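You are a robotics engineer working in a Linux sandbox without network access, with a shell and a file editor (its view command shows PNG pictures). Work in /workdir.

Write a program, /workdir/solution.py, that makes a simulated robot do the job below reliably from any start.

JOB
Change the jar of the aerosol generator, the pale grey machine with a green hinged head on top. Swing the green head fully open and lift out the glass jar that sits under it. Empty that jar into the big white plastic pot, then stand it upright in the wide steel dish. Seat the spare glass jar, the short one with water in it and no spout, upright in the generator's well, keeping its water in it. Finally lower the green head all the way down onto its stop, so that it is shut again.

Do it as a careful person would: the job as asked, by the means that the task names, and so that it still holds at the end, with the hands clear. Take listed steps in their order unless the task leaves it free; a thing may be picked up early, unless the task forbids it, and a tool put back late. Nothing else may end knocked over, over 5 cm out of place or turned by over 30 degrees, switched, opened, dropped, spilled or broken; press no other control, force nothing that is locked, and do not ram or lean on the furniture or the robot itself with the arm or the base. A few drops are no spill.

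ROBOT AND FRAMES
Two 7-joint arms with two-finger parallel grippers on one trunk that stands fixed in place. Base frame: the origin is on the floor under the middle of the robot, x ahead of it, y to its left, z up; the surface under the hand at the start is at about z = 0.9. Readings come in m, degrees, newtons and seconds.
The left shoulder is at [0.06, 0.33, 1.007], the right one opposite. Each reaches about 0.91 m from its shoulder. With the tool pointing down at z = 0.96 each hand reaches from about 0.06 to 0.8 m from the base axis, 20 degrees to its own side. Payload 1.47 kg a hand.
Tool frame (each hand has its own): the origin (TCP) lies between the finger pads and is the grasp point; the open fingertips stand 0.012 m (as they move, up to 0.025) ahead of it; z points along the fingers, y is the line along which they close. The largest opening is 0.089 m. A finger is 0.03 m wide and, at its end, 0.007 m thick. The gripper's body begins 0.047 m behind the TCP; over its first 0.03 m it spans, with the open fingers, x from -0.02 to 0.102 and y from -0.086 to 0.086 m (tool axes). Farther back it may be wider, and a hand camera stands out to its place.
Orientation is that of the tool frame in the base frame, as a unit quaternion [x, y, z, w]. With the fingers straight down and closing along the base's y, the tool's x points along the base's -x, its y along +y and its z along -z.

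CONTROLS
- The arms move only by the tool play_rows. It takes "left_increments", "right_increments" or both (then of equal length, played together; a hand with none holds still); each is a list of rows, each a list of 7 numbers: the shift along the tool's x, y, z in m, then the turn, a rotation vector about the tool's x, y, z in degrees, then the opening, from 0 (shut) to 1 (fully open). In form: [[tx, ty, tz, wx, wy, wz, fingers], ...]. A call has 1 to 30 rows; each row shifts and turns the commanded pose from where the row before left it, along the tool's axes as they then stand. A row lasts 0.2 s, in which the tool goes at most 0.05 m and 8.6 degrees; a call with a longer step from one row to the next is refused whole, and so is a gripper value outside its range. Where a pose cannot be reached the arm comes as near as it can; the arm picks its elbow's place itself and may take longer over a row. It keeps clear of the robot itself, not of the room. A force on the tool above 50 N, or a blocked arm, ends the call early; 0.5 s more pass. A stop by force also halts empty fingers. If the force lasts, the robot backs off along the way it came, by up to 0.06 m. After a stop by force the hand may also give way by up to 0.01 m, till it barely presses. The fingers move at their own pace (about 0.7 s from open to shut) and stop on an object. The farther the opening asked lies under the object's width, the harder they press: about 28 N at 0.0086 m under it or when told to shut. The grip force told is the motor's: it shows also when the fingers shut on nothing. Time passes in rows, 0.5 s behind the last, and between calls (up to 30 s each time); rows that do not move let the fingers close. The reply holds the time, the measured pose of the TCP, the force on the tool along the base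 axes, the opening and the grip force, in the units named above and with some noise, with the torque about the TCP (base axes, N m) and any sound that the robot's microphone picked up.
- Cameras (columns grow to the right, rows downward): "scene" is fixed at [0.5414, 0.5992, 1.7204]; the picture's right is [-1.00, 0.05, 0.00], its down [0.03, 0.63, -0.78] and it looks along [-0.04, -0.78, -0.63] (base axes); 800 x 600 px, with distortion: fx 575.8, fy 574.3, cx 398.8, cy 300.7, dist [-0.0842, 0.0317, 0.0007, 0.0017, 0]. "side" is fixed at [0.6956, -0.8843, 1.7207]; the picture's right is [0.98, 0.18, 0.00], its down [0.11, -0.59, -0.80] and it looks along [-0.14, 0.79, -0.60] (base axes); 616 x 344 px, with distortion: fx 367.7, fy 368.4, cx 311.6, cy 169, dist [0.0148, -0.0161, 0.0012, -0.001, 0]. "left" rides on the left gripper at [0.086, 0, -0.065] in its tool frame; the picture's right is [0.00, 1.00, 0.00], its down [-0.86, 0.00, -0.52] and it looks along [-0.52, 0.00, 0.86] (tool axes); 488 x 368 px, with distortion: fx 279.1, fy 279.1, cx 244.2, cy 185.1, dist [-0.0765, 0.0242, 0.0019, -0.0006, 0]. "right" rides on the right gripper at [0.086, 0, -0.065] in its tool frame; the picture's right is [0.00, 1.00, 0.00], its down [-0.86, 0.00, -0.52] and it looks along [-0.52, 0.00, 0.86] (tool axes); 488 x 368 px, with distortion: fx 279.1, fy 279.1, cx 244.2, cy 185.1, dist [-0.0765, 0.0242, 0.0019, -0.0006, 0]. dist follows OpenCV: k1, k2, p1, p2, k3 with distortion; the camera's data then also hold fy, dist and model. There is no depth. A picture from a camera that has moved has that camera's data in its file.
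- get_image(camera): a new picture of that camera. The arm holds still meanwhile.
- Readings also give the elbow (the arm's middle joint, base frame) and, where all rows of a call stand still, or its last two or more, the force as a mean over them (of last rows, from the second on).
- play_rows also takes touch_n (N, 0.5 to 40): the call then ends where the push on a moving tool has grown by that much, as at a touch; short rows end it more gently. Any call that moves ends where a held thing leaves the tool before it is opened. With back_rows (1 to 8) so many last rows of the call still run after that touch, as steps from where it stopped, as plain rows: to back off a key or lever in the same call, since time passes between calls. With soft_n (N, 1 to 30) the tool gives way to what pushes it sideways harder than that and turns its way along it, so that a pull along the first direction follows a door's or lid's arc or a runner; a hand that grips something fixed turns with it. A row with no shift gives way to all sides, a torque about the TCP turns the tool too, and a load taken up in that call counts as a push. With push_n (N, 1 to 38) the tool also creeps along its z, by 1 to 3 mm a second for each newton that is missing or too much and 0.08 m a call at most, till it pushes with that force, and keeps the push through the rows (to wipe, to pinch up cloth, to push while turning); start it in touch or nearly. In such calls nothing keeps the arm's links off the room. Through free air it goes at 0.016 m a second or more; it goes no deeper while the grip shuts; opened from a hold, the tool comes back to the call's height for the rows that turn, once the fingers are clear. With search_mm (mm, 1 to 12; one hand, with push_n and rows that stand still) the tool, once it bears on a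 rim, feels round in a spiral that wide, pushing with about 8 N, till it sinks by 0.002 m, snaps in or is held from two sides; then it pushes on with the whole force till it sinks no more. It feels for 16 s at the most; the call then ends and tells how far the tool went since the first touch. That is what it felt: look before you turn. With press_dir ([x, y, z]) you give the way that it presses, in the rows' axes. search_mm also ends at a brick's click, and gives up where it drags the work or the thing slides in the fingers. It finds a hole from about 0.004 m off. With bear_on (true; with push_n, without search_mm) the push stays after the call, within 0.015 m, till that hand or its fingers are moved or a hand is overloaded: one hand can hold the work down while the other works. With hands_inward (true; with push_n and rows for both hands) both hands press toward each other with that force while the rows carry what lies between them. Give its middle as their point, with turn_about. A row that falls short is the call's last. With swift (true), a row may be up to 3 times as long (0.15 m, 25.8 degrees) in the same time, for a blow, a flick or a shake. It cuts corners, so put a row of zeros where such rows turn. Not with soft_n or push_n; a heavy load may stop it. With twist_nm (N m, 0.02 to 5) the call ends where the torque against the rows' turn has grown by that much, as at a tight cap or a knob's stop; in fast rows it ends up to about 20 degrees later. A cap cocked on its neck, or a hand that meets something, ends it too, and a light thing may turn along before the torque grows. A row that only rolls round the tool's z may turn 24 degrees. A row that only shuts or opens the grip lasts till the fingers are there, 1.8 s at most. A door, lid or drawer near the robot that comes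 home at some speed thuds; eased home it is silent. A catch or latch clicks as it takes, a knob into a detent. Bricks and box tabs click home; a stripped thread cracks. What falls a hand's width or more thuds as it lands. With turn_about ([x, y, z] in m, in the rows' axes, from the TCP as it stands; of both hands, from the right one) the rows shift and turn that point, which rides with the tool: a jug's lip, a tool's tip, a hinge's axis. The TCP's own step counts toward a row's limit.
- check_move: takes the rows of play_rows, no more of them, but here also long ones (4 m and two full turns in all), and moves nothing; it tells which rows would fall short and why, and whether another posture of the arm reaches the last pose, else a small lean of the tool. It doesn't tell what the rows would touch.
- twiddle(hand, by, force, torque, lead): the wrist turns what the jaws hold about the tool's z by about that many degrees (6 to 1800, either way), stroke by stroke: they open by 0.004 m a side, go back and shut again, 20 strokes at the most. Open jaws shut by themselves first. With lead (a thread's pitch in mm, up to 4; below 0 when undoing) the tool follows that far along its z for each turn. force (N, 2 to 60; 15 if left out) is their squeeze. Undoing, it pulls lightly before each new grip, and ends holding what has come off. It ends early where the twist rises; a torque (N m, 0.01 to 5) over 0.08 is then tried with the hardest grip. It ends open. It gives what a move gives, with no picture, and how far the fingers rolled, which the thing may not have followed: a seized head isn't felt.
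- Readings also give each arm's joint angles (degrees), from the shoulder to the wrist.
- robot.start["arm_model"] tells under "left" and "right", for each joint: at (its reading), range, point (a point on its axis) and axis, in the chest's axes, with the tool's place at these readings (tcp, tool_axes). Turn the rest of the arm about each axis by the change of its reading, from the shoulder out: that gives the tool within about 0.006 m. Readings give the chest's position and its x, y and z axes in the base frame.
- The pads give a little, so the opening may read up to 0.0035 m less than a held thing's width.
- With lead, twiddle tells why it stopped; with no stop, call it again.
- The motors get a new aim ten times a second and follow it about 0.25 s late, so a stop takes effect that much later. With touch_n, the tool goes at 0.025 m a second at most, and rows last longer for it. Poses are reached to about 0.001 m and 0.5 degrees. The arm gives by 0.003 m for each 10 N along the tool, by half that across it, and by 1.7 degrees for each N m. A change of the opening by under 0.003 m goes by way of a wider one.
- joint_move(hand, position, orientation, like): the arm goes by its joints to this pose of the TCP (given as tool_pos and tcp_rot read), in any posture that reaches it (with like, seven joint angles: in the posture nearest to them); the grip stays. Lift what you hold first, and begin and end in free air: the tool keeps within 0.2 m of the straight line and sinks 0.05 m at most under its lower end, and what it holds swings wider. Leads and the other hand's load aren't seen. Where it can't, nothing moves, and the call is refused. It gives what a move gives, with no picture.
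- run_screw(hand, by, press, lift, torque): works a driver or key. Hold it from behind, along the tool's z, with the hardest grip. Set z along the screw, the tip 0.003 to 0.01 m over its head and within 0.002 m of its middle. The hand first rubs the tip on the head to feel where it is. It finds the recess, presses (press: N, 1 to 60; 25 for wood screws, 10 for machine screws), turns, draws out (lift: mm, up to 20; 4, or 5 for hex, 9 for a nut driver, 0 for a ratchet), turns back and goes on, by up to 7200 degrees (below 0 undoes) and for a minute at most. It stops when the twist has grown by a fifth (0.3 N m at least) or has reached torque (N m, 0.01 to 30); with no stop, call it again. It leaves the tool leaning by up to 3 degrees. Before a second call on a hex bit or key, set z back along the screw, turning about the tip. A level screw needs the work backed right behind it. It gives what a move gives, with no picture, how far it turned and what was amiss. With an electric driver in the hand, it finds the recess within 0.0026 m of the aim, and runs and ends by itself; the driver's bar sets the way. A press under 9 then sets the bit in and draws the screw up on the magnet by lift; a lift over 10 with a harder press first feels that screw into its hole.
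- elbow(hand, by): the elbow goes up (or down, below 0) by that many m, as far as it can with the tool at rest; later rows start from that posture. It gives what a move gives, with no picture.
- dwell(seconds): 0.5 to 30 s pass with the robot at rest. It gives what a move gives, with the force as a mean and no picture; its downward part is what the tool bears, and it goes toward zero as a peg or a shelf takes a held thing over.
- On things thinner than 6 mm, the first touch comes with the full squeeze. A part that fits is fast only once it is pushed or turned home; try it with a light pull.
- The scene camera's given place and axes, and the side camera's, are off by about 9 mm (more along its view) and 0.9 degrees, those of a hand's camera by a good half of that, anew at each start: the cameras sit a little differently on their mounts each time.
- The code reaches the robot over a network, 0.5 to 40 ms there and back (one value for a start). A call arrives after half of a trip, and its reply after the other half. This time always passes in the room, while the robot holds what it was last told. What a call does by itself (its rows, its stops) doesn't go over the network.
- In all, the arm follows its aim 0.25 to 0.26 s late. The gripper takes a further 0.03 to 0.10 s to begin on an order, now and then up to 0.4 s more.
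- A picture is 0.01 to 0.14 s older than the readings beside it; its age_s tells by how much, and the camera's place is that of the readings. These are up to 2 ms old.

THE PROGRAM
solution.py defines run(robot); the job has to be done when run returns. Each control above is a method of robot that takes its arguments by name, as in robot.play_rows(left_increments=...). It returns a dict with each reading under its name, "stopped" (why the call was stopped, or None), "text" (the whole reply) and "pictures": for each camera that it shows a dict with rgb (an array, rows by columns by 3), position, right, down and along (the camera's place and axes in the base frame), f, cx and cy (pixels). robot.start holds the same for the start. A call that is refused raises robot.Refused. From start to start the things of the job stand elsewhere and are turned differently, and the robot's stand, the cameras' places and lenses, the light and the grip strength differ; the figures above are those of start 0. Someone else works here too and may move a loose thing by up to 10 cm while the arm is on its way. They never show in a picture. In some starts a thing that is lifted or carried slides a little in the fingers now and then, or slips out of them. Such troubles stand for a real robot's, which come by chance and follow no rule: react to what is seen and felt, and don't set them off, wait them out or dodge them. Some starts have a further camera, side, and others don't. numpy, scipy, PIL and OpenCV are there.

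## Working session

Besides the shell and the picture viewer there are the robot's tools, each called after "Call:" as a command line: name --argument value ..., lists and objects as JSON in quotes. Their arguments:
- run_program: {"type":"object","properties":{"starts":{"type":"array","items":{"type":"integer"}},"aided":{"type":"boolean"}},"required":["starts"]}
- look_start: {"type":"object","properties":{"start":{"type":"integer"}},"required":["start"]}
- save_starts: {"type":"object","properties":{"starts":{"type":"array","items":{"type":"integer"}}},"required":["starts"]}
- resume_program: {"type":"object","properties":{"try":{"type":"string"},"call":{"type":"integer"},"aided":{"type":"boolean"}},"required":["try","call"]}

Start 0 reads:
time_s: 0.0
left_tool_pos: [0.3009, 0.1102, 1.3556]
left_tcp_rot: [0.0, 1.0, 0.0, 0.0]
left_ft_force: [-0.1, -0.5, -0.7]
left_wrist_torque: [0.01, 0.01, -0.04]
left_opening: 0.0886
left_grip_force: 0.0
left_joint angles: [37.1, 6.7, 7.0, 33.9, -1.2, 139.4, -136.9]
left_elbow: [0.1256, 0.2731, 1.2915]
right_tool_pos: [0.2698, -0.1728, 1.3556]
right_tcp_rot: [0.0, 1.0, 0.0, 0.0]
right_ft_force: [0.3, 0.2, -0.6]
right_wrist_torque: [0.02, 0.01, 0.04]
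right_opening: 0.0887
right_grip_force: 0.0
right_joint angles: [40.7, -10.2, -2.7, 54.9, -0.7, 135.3, -142.4]
right_elbow: [0.0626, -0.332, 1.3041]
chest position: [0.0, -0.0, 1.0069]
chest axes: [[1.0, -0.0002, 0.0], [0.0002, 1.0, 0.0], [0.0, 0.0, 1.0]]
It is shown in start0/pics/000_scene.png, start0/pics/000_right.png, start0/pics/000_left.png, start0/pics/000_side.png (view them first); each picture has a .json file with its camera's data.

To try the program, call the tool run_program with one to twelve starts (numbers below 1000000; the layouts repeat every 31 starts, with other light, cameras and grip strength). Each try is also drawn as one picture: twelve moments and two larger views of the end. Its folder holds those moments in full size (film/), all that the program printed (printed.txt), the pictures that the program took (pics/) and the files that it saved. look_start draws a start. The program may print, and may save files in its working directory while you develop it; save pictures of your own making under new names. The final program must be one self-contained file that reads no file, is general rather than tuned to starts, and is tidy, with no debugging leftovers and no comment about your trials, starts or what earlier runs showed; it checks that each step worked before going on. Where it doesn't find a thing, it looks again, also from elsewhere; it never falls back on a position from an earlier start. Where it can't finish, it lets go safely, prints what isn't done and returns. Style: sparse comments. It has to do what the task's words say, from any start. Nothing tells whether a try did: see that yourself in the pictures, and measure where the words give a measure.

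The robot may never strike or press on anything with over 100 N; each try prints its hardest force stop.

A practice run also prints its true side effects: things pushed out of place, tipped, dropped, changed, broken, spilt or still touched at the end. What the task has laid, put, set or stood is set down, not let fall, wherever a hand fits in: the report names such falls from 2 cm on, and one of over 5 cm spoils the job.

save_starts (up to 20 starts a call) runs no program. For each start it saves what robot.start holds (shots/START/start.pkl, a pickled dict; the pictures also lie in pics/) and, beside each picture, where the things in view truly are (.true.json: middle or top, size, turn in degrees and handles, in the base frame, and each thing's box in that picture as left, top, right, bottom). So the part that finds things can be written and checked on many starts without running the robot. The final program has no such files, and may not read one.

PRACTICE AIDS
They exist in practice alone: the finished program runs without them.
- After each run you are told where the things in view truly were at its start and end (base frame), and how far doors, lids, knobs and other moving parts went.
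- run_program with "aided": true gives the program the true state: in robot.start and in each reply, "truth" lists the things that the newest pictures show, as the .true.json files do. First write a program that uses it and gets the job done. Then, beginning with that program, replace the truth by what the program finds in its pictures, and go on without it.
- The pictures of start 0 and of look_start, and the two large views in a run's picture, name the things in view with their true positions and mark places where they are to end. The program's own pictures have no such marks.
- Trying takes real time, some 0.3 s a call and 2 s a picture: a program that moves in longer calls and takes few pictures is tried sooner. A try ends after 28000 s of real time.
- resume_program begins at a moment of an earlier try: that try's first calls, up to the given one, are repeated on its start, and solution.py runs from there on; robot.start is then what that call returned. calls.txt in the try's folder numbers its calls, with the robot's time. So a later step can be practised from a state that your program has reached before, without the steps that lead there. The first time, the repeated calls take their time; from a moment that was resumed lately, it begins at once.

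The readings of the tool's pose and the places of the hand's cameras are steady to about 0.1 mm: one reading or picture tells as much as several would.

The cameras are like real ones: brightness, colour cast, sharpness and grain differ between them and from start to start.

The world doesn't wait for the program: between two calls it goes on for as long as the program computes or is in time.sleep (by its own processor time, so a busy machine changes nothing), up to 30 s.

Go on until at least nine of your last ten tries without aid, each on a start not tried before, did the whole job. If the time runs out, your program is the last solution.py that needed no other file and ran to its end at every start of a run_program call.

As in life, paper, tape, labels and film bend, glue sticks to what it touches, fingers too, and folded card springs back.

```bash
cd /workdir && ls -laR . | head -50 && cat start0/pics/*.json
```

```text
.:
total 16
drwxr-xr-x  4 agent agent 4096 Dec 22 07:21 .
drwxr-xr-x 22 root  root  4096 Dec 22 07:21 ..
drwxr-xr-x  2 agent agent 4096 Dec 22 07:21 pics
drwxr-xr-x  3 agent agent 4096 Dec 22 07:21 start0

./pics:
total 8
drwxr-xr-x 2 agent agent 4096 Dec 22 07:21 .
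drwxr-xr-x 4 agent agent 4096 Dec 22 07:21 ..

./start0:
total 12
drwxr-xr-x 3 agent agent 4096 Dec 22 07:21 .
drwxr-xr-x 4 agent agent 4096 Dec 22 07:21 ..
drwxr-xr-x 2 agent agent 4096 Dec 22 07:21 pics

./start0/pics:
total 1320
drwxr-xr-x 2 agent agent   4096 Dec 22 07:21 .
drwxr-xr-x 3 agent agent   4096 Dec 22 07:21 ..
-rw-r--r-- 1 agent agent    276 Jan  1  1970 000_left.json
-rw-r--r-- 1 agent agent 216679 Jan  1  1970 000_left.png
-rw-r--r-- 1 agent agent    277 Jan  1  1970 000_right.json
-rw-r--r-- 1 agent agent 218845 Jan  1  1970 000_right.png
-rw-r--r-- 1 agent agent    275 Jan  1  1970 000_scene.json
-rw-r--r-- 1 agent agent 587496 Jan  1  1970 000_scene.png
-rw-r--r-- 1 agent agent    275 Jan  1  1970 000_side.json
-rw-r--r-- 1 agent agent 297642 Jan  1  1970 000_side.png
{"position": [0.2159, 0.1094, 1.4221], "right": [0.0006, 1.0, -0.0007], "down": [0.8553, -0.0001, 0.5182], "along": [0.5182, -0.0009, -0.8553], "f": 279.1, "cx": 244.2, "cy": 185.1, "fy": 279.1, "dist": [-0.0765, 0.0242, 0.0019, -0.0006, 0], "model": "radial", "age_s": 0.042}{"position": [0.1831, -0.1729, 1.4201], "right": [0.0008, 1.0, -0.0002], "down": [0.8551, -0.0006, 0.5185], "along": [0.5185, -0.0006, -0.8551], "f": 279.1, "cx": 244.2, "cy": 185.1, "fy": 279.1, "dist": [-0.0765, 0.0242, 0.0019, -0.0006, 0], "model": "radial", "age_s": 0.029}{"position": [0.5414, 0.5992, 1.7204], "right": [-0.9986, 0.052, 0.0], "down": [0.0325, 0.6253, -0.7797], "along": [-0.0405, -0.7786, -0.6262], "f": 575.8, "cx": 398.8, "cy": 300.7, "fy": 574.3, "dist": [-0.0842, 0.0317, 0.0007, 0.0017, 0], "model": "radial", "age_s": 0.023}{"position": [0.6956, -0.8843, 1.7207], "right": [0.9844, 0.1762, 0.0], "down": [0.106, -0.5923, -0.7987], "along": [-0.1407, 0.7862, -0.6017], "f": 367.7, "cx": 311.6, "cy":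 169.0, "fy": 368.4, "dist": [0.0148, -0.0161, 0.0012, -0.001, 0], "model": "radial", "age_s": 0.045}
```

View /workdir/start0/pics/000_scene.png

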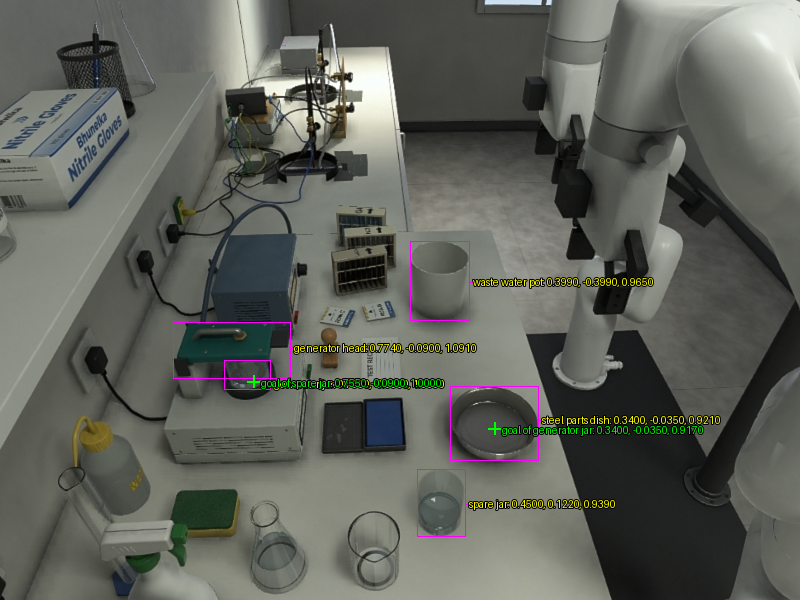

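View /workdir/start0/pics/000_right.png

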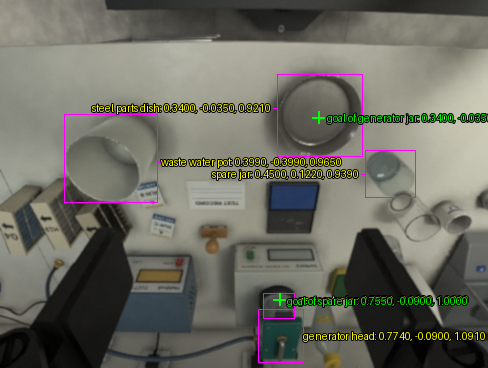

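View /workdir/start0/pics/000_left.png

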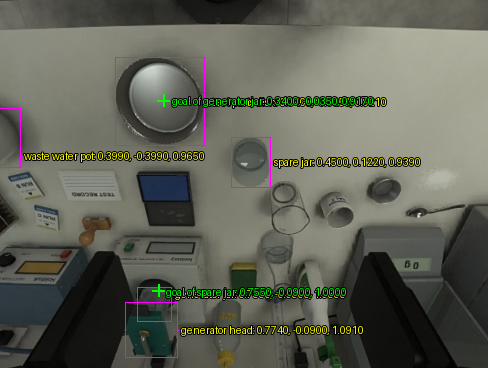

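View /workdir/start0/pics/000_side.png

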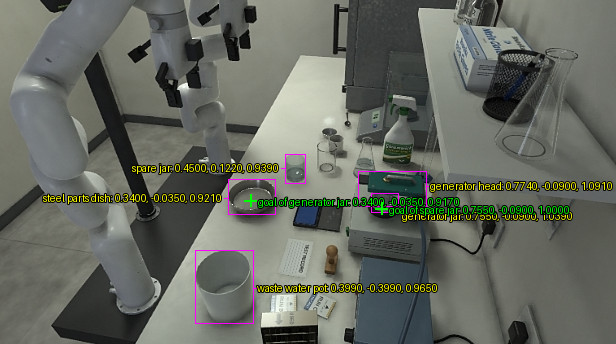

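Call:
save_starts --starts '[0,1,2,3,4,5,6,7,8,9,10,11,12,13,14,15,16,17,18,19]'

```text
shots/0: start.pkl, pics/000_scene.true.json, pics/000_right.true.json, pics/000_left.true.json, pics/000_side.true.json
shots/1: start.pkl, pics/000_scene.true.json, pics/000_right.true.json, pics/000_left.true.json, pics/000_side.true.json
shots/2: start.pkl, pics/000_scene.true.json, pics/000_right.true.json, pics/000_left.true.json, pics/000_side.true.json
start 3: the simulator could not run this start; take another
shots/4: start.pkl, pics/000_scene.true.json, pics/000_right.true.json, pics/000_left.true.json, pics/000_side.true.json
shots/5: start.pkl, pics/000_scene.true.json, pics/000_right.true.json, pics/000_left.true.json, pics/000_side.true.json
shots/6: start.pkl, pics/000_scene.true.json, pics/000_right.true.json, pics/000_left.true.json, pics/000_side.true.json
shots/7: start.pkl, pics/000_scene.true.json, pics/000_right.true.json, pics/000_left.true.json, pics/000_side.true.json
shots/8: start.pkl, pics/000_scene.true.json, pics/000_right.true.json, pics/000_left.true.json, pics/000_side.true.json
shots/9: start.pkl, pics/000_scene.true.json, pics/000_right.true.json, pics/000_left.true.json, pics/000_side.true.json
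shots/10: start.pkl, pics/000_scene.true.json, pics/000_right.true.json, pics/000_left.true.json, pics/000_side.true.json
shots/11: start.pkl, pics/000_scene.true.json, pics/000_right.true.json, pics/000_left.true.json, pics/000_side.true.json
shots/12: start.pkl, pics/000_scene.true.json, pics/000_right.true.json, pics/000_left.true.json, pics/000_side.true.json
shots/13: start.pkl, pics/000_scene.true.json, pics/000_right.true.json, pics/000_left.true.json, pics/000_side.true.json
shots/14: start.pkl, pics/000_scene.true.json, pics/000_right.true.json, pics/000_left.true.json, pics/000_side.true.json
shots/15: start.pkl, pics/000_scene.true.json, pics/000_right.true.json, pics/000_left.true.json, pics/000_side.true.json
shots/16: start.pkl, pics/000_scene.true.json, pics/000_right.true.json, pics/000_left.true.json, pics/000_side.true.json
shots/17: start.pkl, pics/000_scene.true.json, pics/000_right.true.json, pics/000_left.true.json, pics/000_side.true.json
shots/18: start.pkl, pics/000_scene.true.json, pics/000_right.true.json, pics/000_left.true.json, pics/000_side.true.json
shots/19: start.pkl, pics/000_scene.true.json, pics/000_right.true.json, pics/000_left.true.json, pics/000_side.true.json
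```

```bash
cd /workdir && nproc && free -g && python3 -c "import sys,numpy,scipy,cv2,PIL;print(sys.version,numpy.__version__,scipy.__version__,cv2.__version__,PIL.__version__)"; pip list 2>/dev/null | head -50
```

```text
2
               total        used        free      shared  buff/cache   available
Mem:               3           0           3           0           0           3
Swap:              0           0           0
3.13.15 (main, Aug  5 2026, 12:25:43) [GCC 15.3.0] 2.3.5 1.16.1 4.12.0 12.3.0
```

```bash
cd /workdir && ls shots shots/0 shots/0/pics && cat shots/0/pics/000_scene.true.json && python3 -c "
import pickle
d=pickle.load(open('shots/0/start.pkl','rb'))
for k,v in d.items():
    if k=='pictures':
        for c,p in v.items(): print(c,{a:(b if a!='rgb' else b.shape) for a,b in p.items()})
    else: print(k,':',v)
"
```

```text
shots:
0
1
10
11
12
13
14
15
16
17
18
19
2
4
5
6
7
8
9

shots/0:
pics
start.pkl

shots/0/pics:
000_left.json
000_left.png
000_left.true.json
000_right.json
000_right.png
000_right.true.json
000_scene.json
000_scene.png
000_scene.true.json
000_side.json
000_side.png
000_side.true.json
{"time_s": 0.0, "things": [{"name": "generator head", "centre": [0.774, -0.09, 1.091], "handles": [[0.688, -0.09, 1.094]], "moves": "turns", "axis": [0.0, 1.0, 0.0], "pivot": [0.844, -0.09, 1.09], "now": -0.0, "shut_open": [0.0, 100.0], "box": [173, 322, 290, 378]}, {"name": "generator jar", "centre": [0.755, -0.09, 1.039], "size": [0.068, 0.068, 0.079], "yaw": -90.0, "tilt": 0, "foot_top_z": [1.0, 1.079], "box": [224, 360, 270, 389]}, {"name": "waste water pot", "centre": [0.399, -0.399, 0.965], "size": [0.124, 0.121, 0.13], "yaw": -18.0, "tilt": 0, "foot_top_z": [0.9, 1.03], "box": [410, 241, 469, 320]}, {"name": "steel parts dish", "centre":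 [0.34, -0.035, 0.921], "size": [0.15, 0.146, 0.042], "yaw": 130.0, "tilt": 0, "foot_top_z": [0.9, 0.942], "box": [450, 386, 538, 460]}, {"name": "spare jar", "centre": [0.45, 0.122, 0.939], "size": [0.068, 0.068, 0.079], "yaw": -6.0, "tilt": 0, "foot_top_z": [0.9, 0.979], "box": [417, 469, 465, 536]}, {"name": "well of the generator", "top": [0.755, -0.09, 1.0], "size": [0.074, 0.074], "yaw": -90.0}]}stopped : None
text : time_s: 0.0
left_tool_pos: [0.3009, 0.1102, 1.3556]
left_tcp_rot: [0.0, 1.0, 0.0, 0.0]
left_ft_force: [-0.1, -0.5, -0.7]
left_wrist_torque: [0.01, 0.01, -0.04]
left_opening: 0.0886
left_grip_force: 0.0
left_joint angles: [37.1, 6.7, 7.0, 33.9, -1.2, 139.4, -136.9]
left_elbow: [0.1256, 0.2731, 1.2915]
right_tool_pos: [0.2698, -0.1728, 1.3556]
right_tcp_rot: [0.0, 1.0, 0.0, 0.0]
right_ft_force: [0.3, 0.2, -0.6]
right_wrist_torque: [0.02, 0.01, 0.04]
right_opening: 0.0887
right_grip_force: 0.0
right_joint angles: [40.7, -10.2, -2.7, 54.9, -0.7, 135.3, -142.4]
right_elbow: [0.0626, -0.332, 1.3041]
chest position: [0.0, -0.0, 1.0069]
chest axes: [[1.0, -0.0002, 0.0], [0.0002, 1.0, 0.0], [0.0, 0.0, 1.0]]
time_s : 0.0
left_tool_pos : [0.3009, 0.1102, 1.3556]
left_tcp_rot : [0.0, 1.0, 0.0, 0.0]
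left_ft_force : [-0.1, -0.5, -0.7]
left_wrist_torque : [0.01, 0.01, -0.04]
left_opening : 0.0886
left_grip_force : 0.0
left_joint angles : [37.1, 6.7, 7.0, 33.9, -1.2, 139.4, -136.9]
left_elbow : [0.1256, 0.2731, 1.2915]
right_tool_pos : [0.2698, -0.1728, 1.3556]
right_tcp_rot : [0.0, 1.0, 0.0, 0.0]
right_ft_force : [0.3, 0.2, -0.6]
right_wrist_torque : [0.02, 0.01, 0.04]
right_opening : 0.0887
right_grip_force : 0.0
right_joint angles : [40.7, -10.2, -2.7, 54.9, -0.7, 135.3, -142.4]
right_elbow : [0.0626, -0.332, 1.3041]
chest position : [0.0, -0.0, 1.0069]
chest axes : [[1.0, -0.0002, 0.0], [0.0002, 1.0, 0.0], [0.0, 0.0, 1.0]]
scene {'position': array([0.5414, 0.5992, 1.7204]), 'right': array([-0.9986,  0.052 ,  0.    ]), 'down': array([ 0.0325,  0.6253, -0.7797]), 'along': array([-0.0405, -0.7786, -0.6262]), 'f': 575.8, 'cx': 398.8, 'cy': 300.7, 'fy': 574.3, 'dist': array([-0.0842,  0.0317,  0.0007,  0.0017,  0.    ]), 'model': 'radial', 'age_s': 0.023, 'rgb': (600, 800, 3)}
right {'position': array([ 0.1831, -0.1729,  1.4201]), 'right': array([ 8.e-04,  1.e+00, -2.e-04]), 'down': array([ 8.551e-01, -6.000e-04,  5.185e-01]), 'along': array([ 5.185e-01, -6.000e-04, -8.551e-01]), 'f': 279.1, 'cx': 244.2, 'cy': 185.1, 'fy': 279.1, 'dist': array([-0.0765,  0.0242,  0.0019, -0.0006,  0.    ]), 'model': 'radial', 'age_s': 0.029, 'rgb': (368, 488, 3)}
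left {'position': array([0.2159, 0.1094, 1.4221]), 'right': array([ 6.e-04,  1.e+00, -7.e-04]), 'down': array([ 8.553e-01, -1.000e-04,  5.182e-01]), 'along': array([ 0.5182, -0.0009, -0.8553]), 'f': 279.1, 'cx': 244.2, 'cy': 185.1, 'fy': 279.1, 'dist': array([-0.0765,  0.0242,  0.0019, -0.0006,  0.    ]), 'model': 'radial', 'age_s': 0.042, 'rgb': (368, 488, 3)}
side {'position': array([ 0.6956, -0.8843,  1.7207]), 'right': array([0.9844, 0.1762, 0.    ]), 'down': array([ 0.106 , -0.5923, -0.7987]), 'along': array([-0.1407,  0.7862, -0.6017]), 'f': 367.7, 'cx': 311.6, 'cy': 169.0, 'fy': 368.4, 'dist': array([ 0.0148, -0.0161,  0.0012, -0.001 ,  0.    ]), 'model': 'radial', 'age_s': 0.045, 'rgb': (344, 616, 3)}
arm_model : {'left': {'at': [37.08, 6.71, 6.98, 33.89, -1.18, 139.44, -136.88], 'range': [[-175.0, 175.0], [-116.0, 118.0], [-175.0, 175.0], [-3.0, 181.0], [-175.0, 175.0], [-95.0, 178.0], [-175.0, 175.0]], 'point': [[0.06, 0.33, 0.0], [0.06, 0.33, 0.0], [0.0873, 0.3094, 0.291], [0.1248, 0.2731, 0.2849], [0.2456, 0.1625, 0.5955], [0.2456, 0.1625, 0.5955], [0.301, 0.1104, 0.4985]], 'axis': [[0.0, 0.0, -1.0], [0.6029, 0.7978, 0.0], [-0.0932, 0.0704, -0.9932], [0.6947, 0.7191, -0.0142], [-0.4751, 0.4439, -0.7598], [0.6835, 0.73, -0.0008], [0.0005, 0.0007, 1.0]], 'slides': [False, False, False, False, False, False, False], 'tcp': [0.301, 0.1103, 0.3487], 'tool_axes': [[-1.0, 0.0, 0.0005], [0.0, 1.0, -0.0007], [-0.0005, -0.0007, -1.0]]}, 'right': {'at': [40.67, -10.16, -2.66, 54.87, -0.67, 135.27, -142.41], 'range': [[-175.0, 175.0], [-116.0, 118.0], [-175.0, 175.0], [-3.0, 181.0], [-175.0, 175.0], [-95.0, 178.0], [-175.0, 175.0]], 'point': [[0.06, -0.33, 0.0], [0.06, -0.33, 0.0], [0.0208, -0.3637, 0.2884], [0.0615, -0.3319, 0.2977], [0.2095, -0.2192, 0.5955], [0.2095, -0.2192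, 0.5955], [0.2697, -0.1728, 0.4985]], 'axis': [[0.0, 0.0, 1.0], [-0.6518, 0.7584, 0.0], [-0.1338, -0.1149, 0.9843], [-0.6164, 0.7874, 0.0082], [0.5577, 0.4292, 0.7105], [-0.6099, 0.7925, -0.0001], [0.0001, 0.0, -1.0]], 'slides': [False, False, False, False, False, False, False], 'tcp': [0.2697, -0.1728, 0.3487], 'tool_axes': [[-1.0, 0.0003, -0.0001], [0.0003, 1.0, 0.0], [0.0001, 0.0, -1.0]]}}
```

Call:
save_starts --starts '[20,21,22,23,24,25,26,27,28,29,30,34]'

```text
shots/20: start.pkl, pics/000_scene.true.json, pics/000_right.true.json, pics/000_left.true.json, pics/000_side.true.json
shots/21: start.pkl, pics/000_scene.true.json, pics/000_right.true.json, pics/000_left.true.json, pics/000_side.true.json
shots/22: start.pkl, pics/000_scene.true.json, pics/000_right.true.json, pics/000_left.true.json, pics/000_side.true.json
shots/23: start.pkl, pics/000_scene.true.json, pics/000_right.true.json, pics/000_left.true.json, pics/000_side.true.json
shots/24: start.pkl, pics/000_scene.true.json, pics/000_right.true.json, pics/000_left.true.json, pics/000_side.true.json
shots/25: start.pkl, pics/000_scene.true.json, pics/000_right.true.json, pics/000_left.true.json, pics/000_side.true.json
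shots/26: start.pkl, pics/000_scene.true.json, pics/000_right.true.json, pics/000_left.true.json, pics/000_side.true.json
shots/27: start.pkl, pics/000_scene.true.json, pics/000_right.true.json, pics/000_left.true.json, pics/000_side.true.json
shots/28: start.pkl, pics/000_scene.true.json, pics/000_right.true.json, pics/000_left.true.json, pics/000_side.true.json
shots/29: start.pkl, pics/000_scene.true.json, pics/000_right.true.json, pics/000_left.true.json, pics/000_side.true.json
shots/30: start.pkl, pics/000_scene.true.json, pics/000_right.true.json, pics/000_left.true.json, pics/000_side.true.json
start 34: the simulator could not run this start; take another
```

```bash
cd /workdir && cat > /workdir/summ.py <<'E'
import pickle,json,glob,os,numpy as np
ids=sorted(int(x) for x in os.listdir('shots'))
for i in ids:
    d=pickle.load(open(f'shots/{i}/start.pkl','rb'))
    T={}
    for f in glob.glob(f'shots/{i}/pics/*.true.json'):
        for t in json.load(open(f))['things']: T[t['name']]=t
    h=T['generator head']
    print(i,'cams',list(d['pictures']),'L',d['left_tool_pos'],'R',d['right_tool_pos'],'chest',d['chest position'], 'scene',d['pictures']['scene']['position'])
    print('   head',h['centre'],h['handles'],h['axis'],h['pivot'],h['now'],h['shut_open'])
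    for n,t in T.items():
        if n!='generator head': print('   ',n,t.get('centre',t.get('top')),t['size'],t['yaw'],t.get('foot_top_z'))
E
python3 summ.py
```

```text
0 cams ['scene', 'right', 'left', 'side'] L [0.3009, 0.1102, 1.3556] R [0.2698, -0.1728, 1.3556] chest [0.0, -0.0, 1.0069] scene [0.5414 0.5992 1.7204]
   head [0.774, -0.09, 1.091] [[0.688, -0.09, 1.094]] [0.0, 1.0, 0.0] [0.844, -0.09, 1.09] -0.0 [0.0, 100.0]
    generator jar [0.755, -0.09, 1.039] [0.068, 0.068, 0.079] -90.0 [1.0, 1.079]
    waste water pot [0.399, -0.399, 0.965] [0.124, 0.121, 0.13] -18.0 [0.9, 1.03]
    steel parts dish [0.34, -0.035, 0.921] [0.15, 0.146, 0.042] 130.0 [0.9, 0.942]
    spare jar [0.45, 0.122, 0.939] [0.068, 0.068, 0.079] -6.0 [0.9, 0.979]
    well of the generator [0.755, -0.09, 1.0] [0.074, 0.074] -90.0 None
1 cams ['scene', 'right', 'left', 'side'] L [0.2815, 0.1534, 1.3557] R [0.2969, -0.1205, 1.3556] chest [0.0002, 0.0002, 1.0068] scene [ 0.5157 -0.733   1.9079]
   head [0.774, 0.01, 1.091] [[0.688, 0.01, 1.094]] [0.0, 1.0, 0.0] [0.844, 0.01, 1.09] -0.0 [0.0, 100.0]
    generator jar [0.755, 0.01, 1.039] [0.068, 0.068, 0.079] -90.0 [1.0, 1.079]
    waste water pot [0.365, -0.466, 0.965] [0.124, 0.121, 0.13] -14.0 [0.9, 1.03]
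    steel parts dish [0.29, 0.034, 0.921] [0.15, 0.146, 0.042] 156.0 [0.9, 0.942]
    spare jar [0.446, 0.395, 0.939] [0.068, 0.068, 0.079] 51.0 [0.9, 0.979]
    well of the generator [0.755, 0.01, 1.0] [0.074, 0.074] -90.0 None
2 cams ['scene', 'right', 'left', 'side'] L [0.2674, 0.1763, 1.3558] R [0.3271, -0.33, 1.2294] chest [-0.0001, 0.0001, 1.0071] scene [ 0.5585 -0.5664  1.9121]
   head [0.824, 0.16, 1.091] [[0.738, 0.16, 1.094]] [0.0, 1.0, 0.0] [0.894, 0.16, 1.09] -0.0 [0.0, 100.0]
    generator jar [0.805, 0.16, 1.039] [0.068, 0.068, 0.079] -90.0 [1.0, 1.079]
    waste water pot [0.361, -0.141, 0.965] [0.124, 0.121, 0.13] -137.0 [0.9, 1.03]
    steel parts dish [0.411, 0.093, 0.921] [0.15, 0.146, 0.042] -99.0 [0.9, 0.942]
    spare jar [0.536, 0.336, 0.939] [0.068, 0.068, 0.079] -131.0 [0.9, 0.979]
    well of the generator [0.805, 0.16, 1.0] [0.074, 0.074] -90.0 None
    absolute filter [0.595, -0.31, 0.95] [0.036, 0.12, 0.1] -86.0 [0.9, 1.0]
    coarse filter [0.615, -0.405, 0.95] [0.036, 0.12, 0.1] -99.0 [0.9, 1.0]
    clogged filter [0.62, -0.22, 0.95] [0.036, 0.12, 0.1] -77.0 [0.9, 1.0]
4 cams ['scene', 'right', 'left', 'side'] L [0.4341, 0.3301, 1.229] R [0.2797, -0.1557, 1.3556] chest [-0.0001, -0.0, 1.0068] scene [ 0.4537 -0.7295  1.8957]
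   head [0.724, -0.04, 1.091] [[0.638, -0.04, 1.094]] [0.0, 1.0, 0.0] [0.794, -0.04, 1.09] -0.0 [0.0, 100.0]
    generator jar [0.705, -0.04, 1.039] [0.068, 0.068, 0.079] -90.0 [1.0, 1.079]
    waste water pot [0.278, -0.476, 0.965] [0.124, 0.121, 0.13] 105.0 [0.9, 1.03]
    steel parts dish [0.269, -0.053, 0.921] [0.15, 0.146, 0.042] -10.0 [0.9, 0.942]
    spare jar [0.549, 0.13, 0.939] [0.068, 0.068, 0.079] -25.0 [0.9, 0.979]
    well of the generator [0.705, -0.04, 1.0] [0.074, 0.074] -90.0 NoneTraceback (most recent call last):
  File "/workdir/summ.py", line 12, in <module>
    if n!='generator head': print('   ',n,t.get('centre',t.get('top')),t['size'],t['yaw'],t.get('foot_top_z'))
                                                                       ~^^^^^^^^
KeyError: 'size'
```

```bash
cd /workdir && cat > /workdir/summ.py <<'E'
import pickle,json,glob,os,numpy as np
ids=sorted(int(x) for x in os.listdir('shots'))
names=set()
for i in ids:
    d=pickle.load(open(f'shots/{i}/start.pkl','rb'))
    T={}
    for f in glob.glob(f'shots/{i}/pics/*.true.json'):
        for t in json.load(open(f))['things']: T[t['name']]=t
    names|=set(T)
    h=T.get('generator head',{})
    g=lambda n:(T[n].get('centre',T[n].get('top')) if n in T else None)
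    print(i,len(d['pictures']),'piv',h.get('pivot'),h.get('axis'),h.get('shut_open'),'jar',g('generator jar'),'pot',g('waste water pot'),'dish',g('steel parts dish'),'sp',g('spare jar'))
print(names)
for i in ids:
    d=pickle.load(open(f'shots/{i}/start.pkl','rb'))
    print(i,'L',d['left_tool_pos'],d['left_tcp_rot'],'R',d['right_tool_pos'],d['right_tcp_rot'],'scene',d['pictures']['scene']['position'],d['pictures']['scene']['rgb'].shape, d['pictures']['left']['f'])
E
python3 summ.py
```

```text
0 4 piv [0.844, -0.09, 1.09] [0.0, 1.0, 0.0] [0.0, 100.0] jar [0.755, -0.09, 1.039] pot [0.399, -0.399, 0.965] dish [0.34, -0.035, 0.921] sp [0.45, 0.122, 0.939]
1 4 piv [0.844, 0.01, 1.09] [0.0, 1.0, 0.0] [0.0, 100.0] jar [0.755, 0.01, 1.039] pot [0.365, -0.466, 0.965] dish [0.29, 0.034, 0.921] sp [0.446, 0.395, 0.939]
2 4 piv [0.894, 0.16, 1.09] [0.0, 1.0, 0.0] [0.0, 100.0] jar [0.805, 0.16, 1.039] pot [0.361, -0.141, 0.965] dish [0.411, 0.093, 0.921] sp [0.536, 0.336, 0.939]
4 4 piv [0.794, -0.04, 1.09] [0.0, 1.0, 0.0] [0.0, 100.0] jar [0.705, -0.04, 1.039] pot [0.278, -0.476, 0.965] dish [0.269, -0.053, 0.921] sp [0.549, 0.13, 0.939]
5 4 piv [0.894, 0.16, 1.09] [0.0, 1.0, 0.0] [0.0, 100.0] jar [0.805, 0.16, 1.039] pot [0.419, -0.165, 0.965] dish [0.384, 0.103, 0.921] sp [0.558, 0.319, 0.939]
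6 4 piv [0.794, -0.24, 1.09] [0.0, 1.0, 0.0] [0.0, 100.0] jar [0.705, -0.24, 1.039] pot [0.313, -0.592, 0.965] dish [0.292, -0.285, 0.921] sp [0.304, 0.023, 0.939]
7 4 piv [0.794, 0.26, 1.09] [0.0, 1.0, 0.0] [0.0, 100.0] jar [0.705, 0.26, 1.039] pot [0.327, -0.134, 0.965] dish [0.286, 0.111, 0.921] sp [0.292, 0.392, 0.939]
8 4 piv [0.794, -0.04, 1.09] [0.0, 1.0, 0.0] [0.0, 100.0] jar [0.705, -0.04, 1.039] pot [0.233, -0.448, 0.965] dish [0.251, 0.062, 0.921] sp [0.535, 0.117, 0.939]
9 4 piv [0.844, 0.11, 1.09] [0.0, 1.0, 0.0] [0.0, 100.0] jar [0.755, 0.11, 1.039] pot [0.402, -0.241, 0.965] dish [0.324, 0.129, 0.921] sp [0.464, 0.51, 0.939]
10 4 piv [0.894, -0.14, 1.09] [0.0, 1.0, 0.0] [0.0, 100.0] jar [0.805, -0.14, 1.039] pot [0.421, -0.45, 0.965] dish [0.364, -0.153, 0.921] sp [0.508, 0.241, 0.939]
11 4 piv [0.894, 0.16, 1.09] [0.0, 1.0, 0.0] [0.0, 100.0] jar [0.805, 0.16, 1.039] pot [0.43, -0.139, 0.965] dish [0.341, 0.105, 0.921] sp [0.41, 0.338, 0.939]
12 4 piv [0.894, 0.16, 1.09] [0.0, 1.0, 0.0] [0.0, 100.0] jar [0.805, 0.16, 1.039] pot [0.338, -0.129, 0.965] dish [0.348, 0.171, 0.921] sp [0.576, 0.358, 0.939]
13 4 piv [0.794, 0.11, 1.09] [0.0, 1.0, 0.0] [0.0, 100.0] jar [0.705, 0.11, 1.039] pot [0.23, -0.03, 0.965] dish [0.225, 0.299, 0.921] sp [0.318, 0.125, 0.939]
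14 4 piv [0.794, -0.14, 1.09] [0.0, 1.0, 0.0] [0.0, 100.0] jar [0.705, -0.14, 1.039] pot [0.237, -0.42, 0.965] dish [0.33, -0.073, 0.921] sp [0.242, 0.076, 0.939]
15 4 piv [0.794, 0.16, 1.09] [0.0, 1.0, 0.0] [0.0, 100.0] jar [0.705, 0.16, 1.039] pot [0.332, -0.142, 0.965] dish [0.246, 0.108, 0.921] sp [0.273, 0.496, 0.939]
16 4 piv [0.844, 0.11, 1.09] [0.0, 1.0, 0.0] [0.0, 100.0] jar [0.755, 0.11, 1.039] pot [0.276, -0.061, 0.965] dish [0.303, 0.18, 0.921] sp [0.29, 0.441, 0.939]
17 4 piv [0.794, 0.16, 1.09] [0.0, 1.0, 0.0] [0.0, 100.0] jar [0.705, 0.16, 1.039] pot [0.353, -0.146, 0.965] dish [0.315, 0.094, 0.921] sp [0.47, 0.334, 0.939]
18 4 piv [0.844, 0.06, 1.09] [0.0, 1.0, 0.0] [0.0, 100.0] jar [0.755, 0.06, 1.039] pot [0.382, -0.394, 0.965] dish [0.378, -0.132, 0.921] sp [0.302, 0.25, 0.939]
19 4 piv [0.794, -0.14, 1.09] [0.0, 1.0, 0.0] [0.0, 100.0] jar [0.705, -0.14, 1.039] pot [0.286, -0.578, 0.965] dish [0.248, -0.005, 0.921] sp [0.304, -0.178, 0.939]
20 4 piv [0.794, -0.14, 1.09] [0.0, 1.0, 0.0] [0.0, 100.0] jar [0.705, -0.14, 1.039] pot [0.237, -0.58, 0.965] dish [0.271, -0.153, 0.921] sp [0.265, 0.168, 0.939]
21 4 piv [0.794, 0.06, 1.09] [0.0, 1.0, 0.0] [0.0, 100.0] jar [0.705, 0.06, 1.039] pot [0.263, -0.147, 0.965] dish [0.241, 0.063, 0.921] sp [0.215, 0.263, 0.939]
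22 4 piv [0.794, -0.34, 1.09] [0.0, 1.0, 0.0] [0.0, 100.0] jar [0.705, -0.34, 1.039] pot [0.329, -0.556, 0.965] dish [0.323, -0.278, 0.921] sp [0.254, -0.056, 0.939]
23 4 piv [0.794, 0.16, 1.09] [0.0, 1.0, 0.0] [0.0, 100.0] jar [0.705, 0.16, 1.039] pot [0.245, -0.093, 0.965] dish [0.348, 0.076, 0.921] sp [0.203, 0.349, 0.939]
24 4 piv [0.794, 0.16, 1.09] [0.0, 1.0, 0.0] [0.0, 100.0] jar [0.705, 0.16, 1.039] pot [0.321, -0.145, 0.965] dish [0.253, 0.121, 0.921] sp [0.277, 0.443, 0.939]
25 4 piv [0.844, 0.16, 1.09] [0.0, 1.0, 0.0] [0.0, 100.0] jar [0.755, 0.16, 1.039] pot [0.353, -0.121, 0.965] dish [0.3, 0.178, 0.921] sp [0.542, 0.295, 0.939]
26 4 piv [0.844, 0.01, 1.09] [0.0, 1.0, 0.0] [0.0, 100.0] jar [0.755, 0.01, 1.039] pot [0.354, -0.469, 0.965] dish [0.379, -0.125, 0.921] sp [0.258, 0.168, 0.939]
27 4 piv [0.894, 0.11, 1.09] [0.0, 1.0, 0.0] [0.0, 100.0] jar [0.805, 0.11, 1.039] pot [0.454, -0.123, 0.965] dish [0.359, 0.063, 0.921] sp [0.465, 0.301, 0.939]
28 4 piv [0.844, 0.11, 1.09] [0.0, 1.0, 0.0] [0.0, 100.0] jar [0.755, 0.11, 1.039] pot [0.334, -0.128, 0.965] dish [0.345, 0.079, 0.921] sp [0.419, 0.49, 0.939]
29 4 piv [0.894, 0.11, 1.09] [0.0, 1.0, 0.0] [0.0, 100.0] jar [0.805, 0.11, 1.039] pot [0.414, -0.163, 0.965] dish [0.343, 0.236, 0.921] sp [0.678, 0.295, 0.939]
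30 4 piv [0.844, 0.21, 1.09] [0.0, 1.0, 0.0] [0.0, 100.0] jar [0.755, 0.21, 1.039] pot [0.278, -0.082, 0.965] dish [0.297, 0.162, 0.921] sp [0.39, 0.369, 0.939]
{'beaker', 'weighing dish', 'flask of salt water', 'memory card', 'salt pot', 'waste water pot', 'stirring spoon', 'steel parts dish', 'lab balance tare button', 'lab oven door', 'cleaner spray', 'cleaner spray trigger', 'test record card', 'lab oven heat dial', 'clogged filter', 'absolute filter', 'balance pan', 'generator jar', 'fan speed dial', 'coarse filter', 'generator head', 'lab balance side door', 'well of the generator', 'spare jar'}
0 L [0.3009, 0.1102, 1.3556] [0.0, 1.0, 0.0, 0.0] R [0.2698, -0.1728, 1.3556] [0.0, 1.0, 0.0, 0.0] scene [0.5414 0.5992 1.7204] (600, 800, 3) 279.1
1 L [0.2815, 0.1534, 1.3557] [0.0, 1.0, 0.0, 0.0] R [0.2969, -0.1205, 1.3556] [0.0, 1.0, 0.0, 0.0] scene [ 0.5157 -0.733   1.9079] (600, 800, 3) 279.1
2 L [0.2674, 0.1763, 1.3558] [0.0, 1.0, 0.0, 0.0] R [0.3271, -0.33, 1.2294] [0.0, 1.0, 0.0, 0.0] scene [ 0.5585 -0.5664  1.9121] (600, 800, 3) 279.1
4 L [0.4341, 0.3301, 1.229] [0.0, 1.0, 0.0, 0.0] R [0.2797, -0.1557, 1.3556] [0.0, 1.0, -0.001, 0.001] scene [ 0.4537 -0.7295  1.8957] (600, 800, 3) 279.1
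5 L [0.2674, 0.1765, 1.3561] [0.0, 1.0, 0.0, 0.0] R [0.3271, -0.33, 1.2292] [0.0, 1.0, 0.0, 0.0] scene [0.2893 0.5797 1.9163] (600, 800, 3) 279.1
6 L [0.3272, 0.3299, 1.2293] [0.0, 1.0, 0.0, 0.0] R [0.2168, -0.2357, 1.3558] [0.0, 1.0, 0.0, 0.0] scene [ 0.5211 -0.8218  1.9135] (600, 800, 3) 279.1
7 L [0.2284, 0.2246, 1.3561] [0.0, 1.0, 0.0, 0.0] R [0.327, -0.3298, 1.2294] [0.0, 1.0, 0.0, 0.0] scene [0.4566 0.7033 1.9021] (600, 800, 3) 279.1
8 L [0.2968, 0.1202, 1.3561] [0.0, 1.0, 0.0, 0.0] R [0.2897, -0.1365, 1.3556] [0.0, 1.0, 0.0, 0.0] scene [ 0.4231 -0.9386  1.7708] (600, 800, 3) 279.1
9 L [0.2503, 0.2004, 1.3559] [0.0, 1.0, 0.0, 0.0] R [0.3271, -0.33, 1.2293] [0.0, 1.0, 0.0, 0.0] scene [0.1464 0.8676 1.6504] (600, 800, 3) 279.1
10 L [0.3271, 0.33, 1.2296] [0.0, 1.0, 0.0, 0.0] R [0.2877, -0.1405, 1.3556] [0.0, 1.0, 0.0, 0.0] scene [-0.0064 -1.049   1.8809] (600, 800, 3) 279.1
11 L [0.256, 0.1929, 1.3559] [0.0, 1.0, 0.0, 0.0] R [0.3271, -0.3298, 1.2293] [0.0, 1.0, 0.0, 0.0] scene [ 0.4628 -0.8716  2.1434] (600, 800, 3) 279.1
12 L [0.2627, 0.1833, 1.3557] [0.0, 1.0, 0.0, 0.0] R [0.327, -0.3301, 1.2294] [0.0, 1.0, 0.0, 0.0] scene [ 0.623  -0.5196  1.9638] (600, 800, 3) 279.1
13 L [0.2419, 0.2095, 1.3558] [0.0, 1.0, -0.001, 0.0] R [0.3269, -0.3299, 1.2296] [0.0, 1.0, 0.0, 0.0] scene [ 0.2543 -0.5401  1.9549] (600, 800, 3) 279.1
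14 L [0.4341, 0.3301, 1.2295] [0.0, 1.0, 0.0, 0.0] R [0.2416, -0.2103, 1.356] [0.0, 1.0, 0.0, 0.0] scene [ 0.0582 -0.7791  2.2235] (600, 800, 3) 279.1
15 L [0.2287, 0.2246, 1.3557] [0.0, 1.0, 0.0, 0.0] R [0.3272, -0.3301, 1.2292] [0.0, 1.0, 0.0, 0.0] scene [0.2161 0.9242 1.6792] (600, 800, 3) 279.1
16 L [0.2449, 0.2065, 1.356] [0.0, 1.0, 0.0, 0.0] R [0.3268, -0.3299, 1.2291] [-0.001, 1.0, 0.0, 0.001] scene [0.47   0.7614 1.8708] (600, 800, 3) 279.1
17 L [0.2641, 0.1811, 1.3559] [0.0, 1.0, 0.0, 0.0] R [0.327, -0.3298, 1.2295] [0.0, 1.0, 0.0, 0.0] scene [0.3715 1.0259 1.9821] (600, 800, 3) 279.1
18 L [0.2864, 0.1432, 1.3558] [0.0, 1.0, 0.0, 0.0] R [0.327, -0.33, 1.2296] [0.0, 1.0, 0.0, 0.0] scene [ 0.6037 -0.8467  1.7436] (600, 800, 3) 279.1
19 L [0.3269, 0.33, 1.2294] [0.0, 1.0, 0.0, 0.0] R [0.2411, -0.2105, 1.3558] [0.0, 1.0, -0.001, 0.001] scene [0.3954 0.4174 1.9687] (600, 800, 3) 279.1
20 L [0.3272, 0.3299, 1.2296] [0.0, 1.0, 0.0, 0.0] R [0.247, -0.2042, 1.3558] [0.0, 1.0, 0.0, 0.0] scene [ 0.5215 -1.016   1.6658] (600, 800, 3) 279.1
21 L [0.2821, 0.1519, 1.3558] [0.0, 1.0, 0.0, 0.0] R [0.3272, -0.3301, 1.2292] [0.0, 1.0, 0.0, 0.0] scene [ 0.5691 -0.5931  1.9201] (600, 800, 3) 279.1
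22 L [0.327, 0.3299, 1.2294] [0.0, 1.0, 0.0, 0.0] R [0.2074, -0.2439, 1.3557] [0.0, 1.0, 0.0, 0.0] scene [ 0.516  -1.1294  2.0663] (600, 800, 3) 279.1
23 L [0.2234, 0.2298, 1.3558] [0.0, 1.0, 0.0, 0.0] R [0.3272, -0.3299, 1.2292] [0.0, 1.0, 0.0, 0.0] scene [0.3717 0.6967 1.8921] (600, 800, 3) 279.1
24 L [0.2548, 0.1941, 1.3558] [0.0, 1.0, 0.0, 0.0] R [0.327, -0.3299, 1.2293] [0.0, 1.0, 0.0, 0.0] scene [0.5286 0.6179 1.968 ] (600, 800, 3) 279.1
25 L [0.2454, 0.2061, 1.3559] [0.0, 1.0, 0.0, 0.0] R [0.3271, -0.33, 1.2295] [0.0, 1.0, 0.0, 0.0] scene [ 0.6297 -0.7339  1.7877] (600, 800, 3) 279.1
26 L [0.2936, 0.1285, 1.3559] [0.0, 1.0, 0.0, 0.0] R [0.2849, -0.1464, 1.3554] [0.0, 1.0, 0.0, 0.0] scene [ 0.6591 -0.8259  1.8904] (600, 800, 3) 279.1
27 L [0.2519, 0.1984, 1.3558] [0.0, 1.0, 0.0, 0.0] R [0.3271, -0.33, 1.2291] [0.0, 1.0, 0.0, 0.0] scene [0.403  0.6356 1.8928] (600, 800, 3) 279.1
28 L [0.2446, 0.2068, 1.3559] [0.0, 1.0, 0.0, 0.0] R [0.3271, -0.3301, 1.2293] [0.0, 1.0, 0.0, 0.0] scene [ 0.6663 -0.5421  1.8594] (600, 800, 3) 279.1
29 L [0.2754, 0.1637, 1.3559] [0.0, 1.0, 0.0, 0.0] R [0.3272, -0.33, 1.2295] [0.0, 1.0, 0.0, 0.0] scene [0.6021 0.9844 2.0412] (600, 800, 3) 279.1
30 L [0.2441, 0.2071, 1.3559] [0.0, 1.0, 0.0, 0.0] R [0.3273, -0.3299, 1.2291] [0.0, 1.0, 0.0, 0.0] scene [ 0.4829 -0.5176  1.9843] (600, 800, 3) 279.1
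```

```bash
cd /workdir && mkdir -p view && cat > mont.py <<'E'
import pickle,os,numpy as np,cv2,sys
ids=sorted(int(x) for x in os.listdir('shots'))
def load(i): return pickle.load(open(f'shots/{i}/start.pkl','rb'))
for k in range(0,len(ids),6):
    ims=[]
    for i in ids[k:k+6]:
        im=load(i)['pictures']['scene']['rgb'][:,:,::-1].copy()
        cv2.putText(im,str(i),(10,30),0,1,(0,0,255),2)
        ims.append(cv2.resize(im,(640,480),interpolation=cv2.INTER_AREA))
    while len(ims)<6: ims.append(np.zeros_like(ims[0]))
    cv2.imwrite(f'view/m{k//6}.png',np.vstack([np.hstack(ims[:3]),np.hstack(ims[3:])]))
E
python3 mont.py; ls view
```

```text
m0.png
m1.png
m2.png
m3.png
m4.png
```

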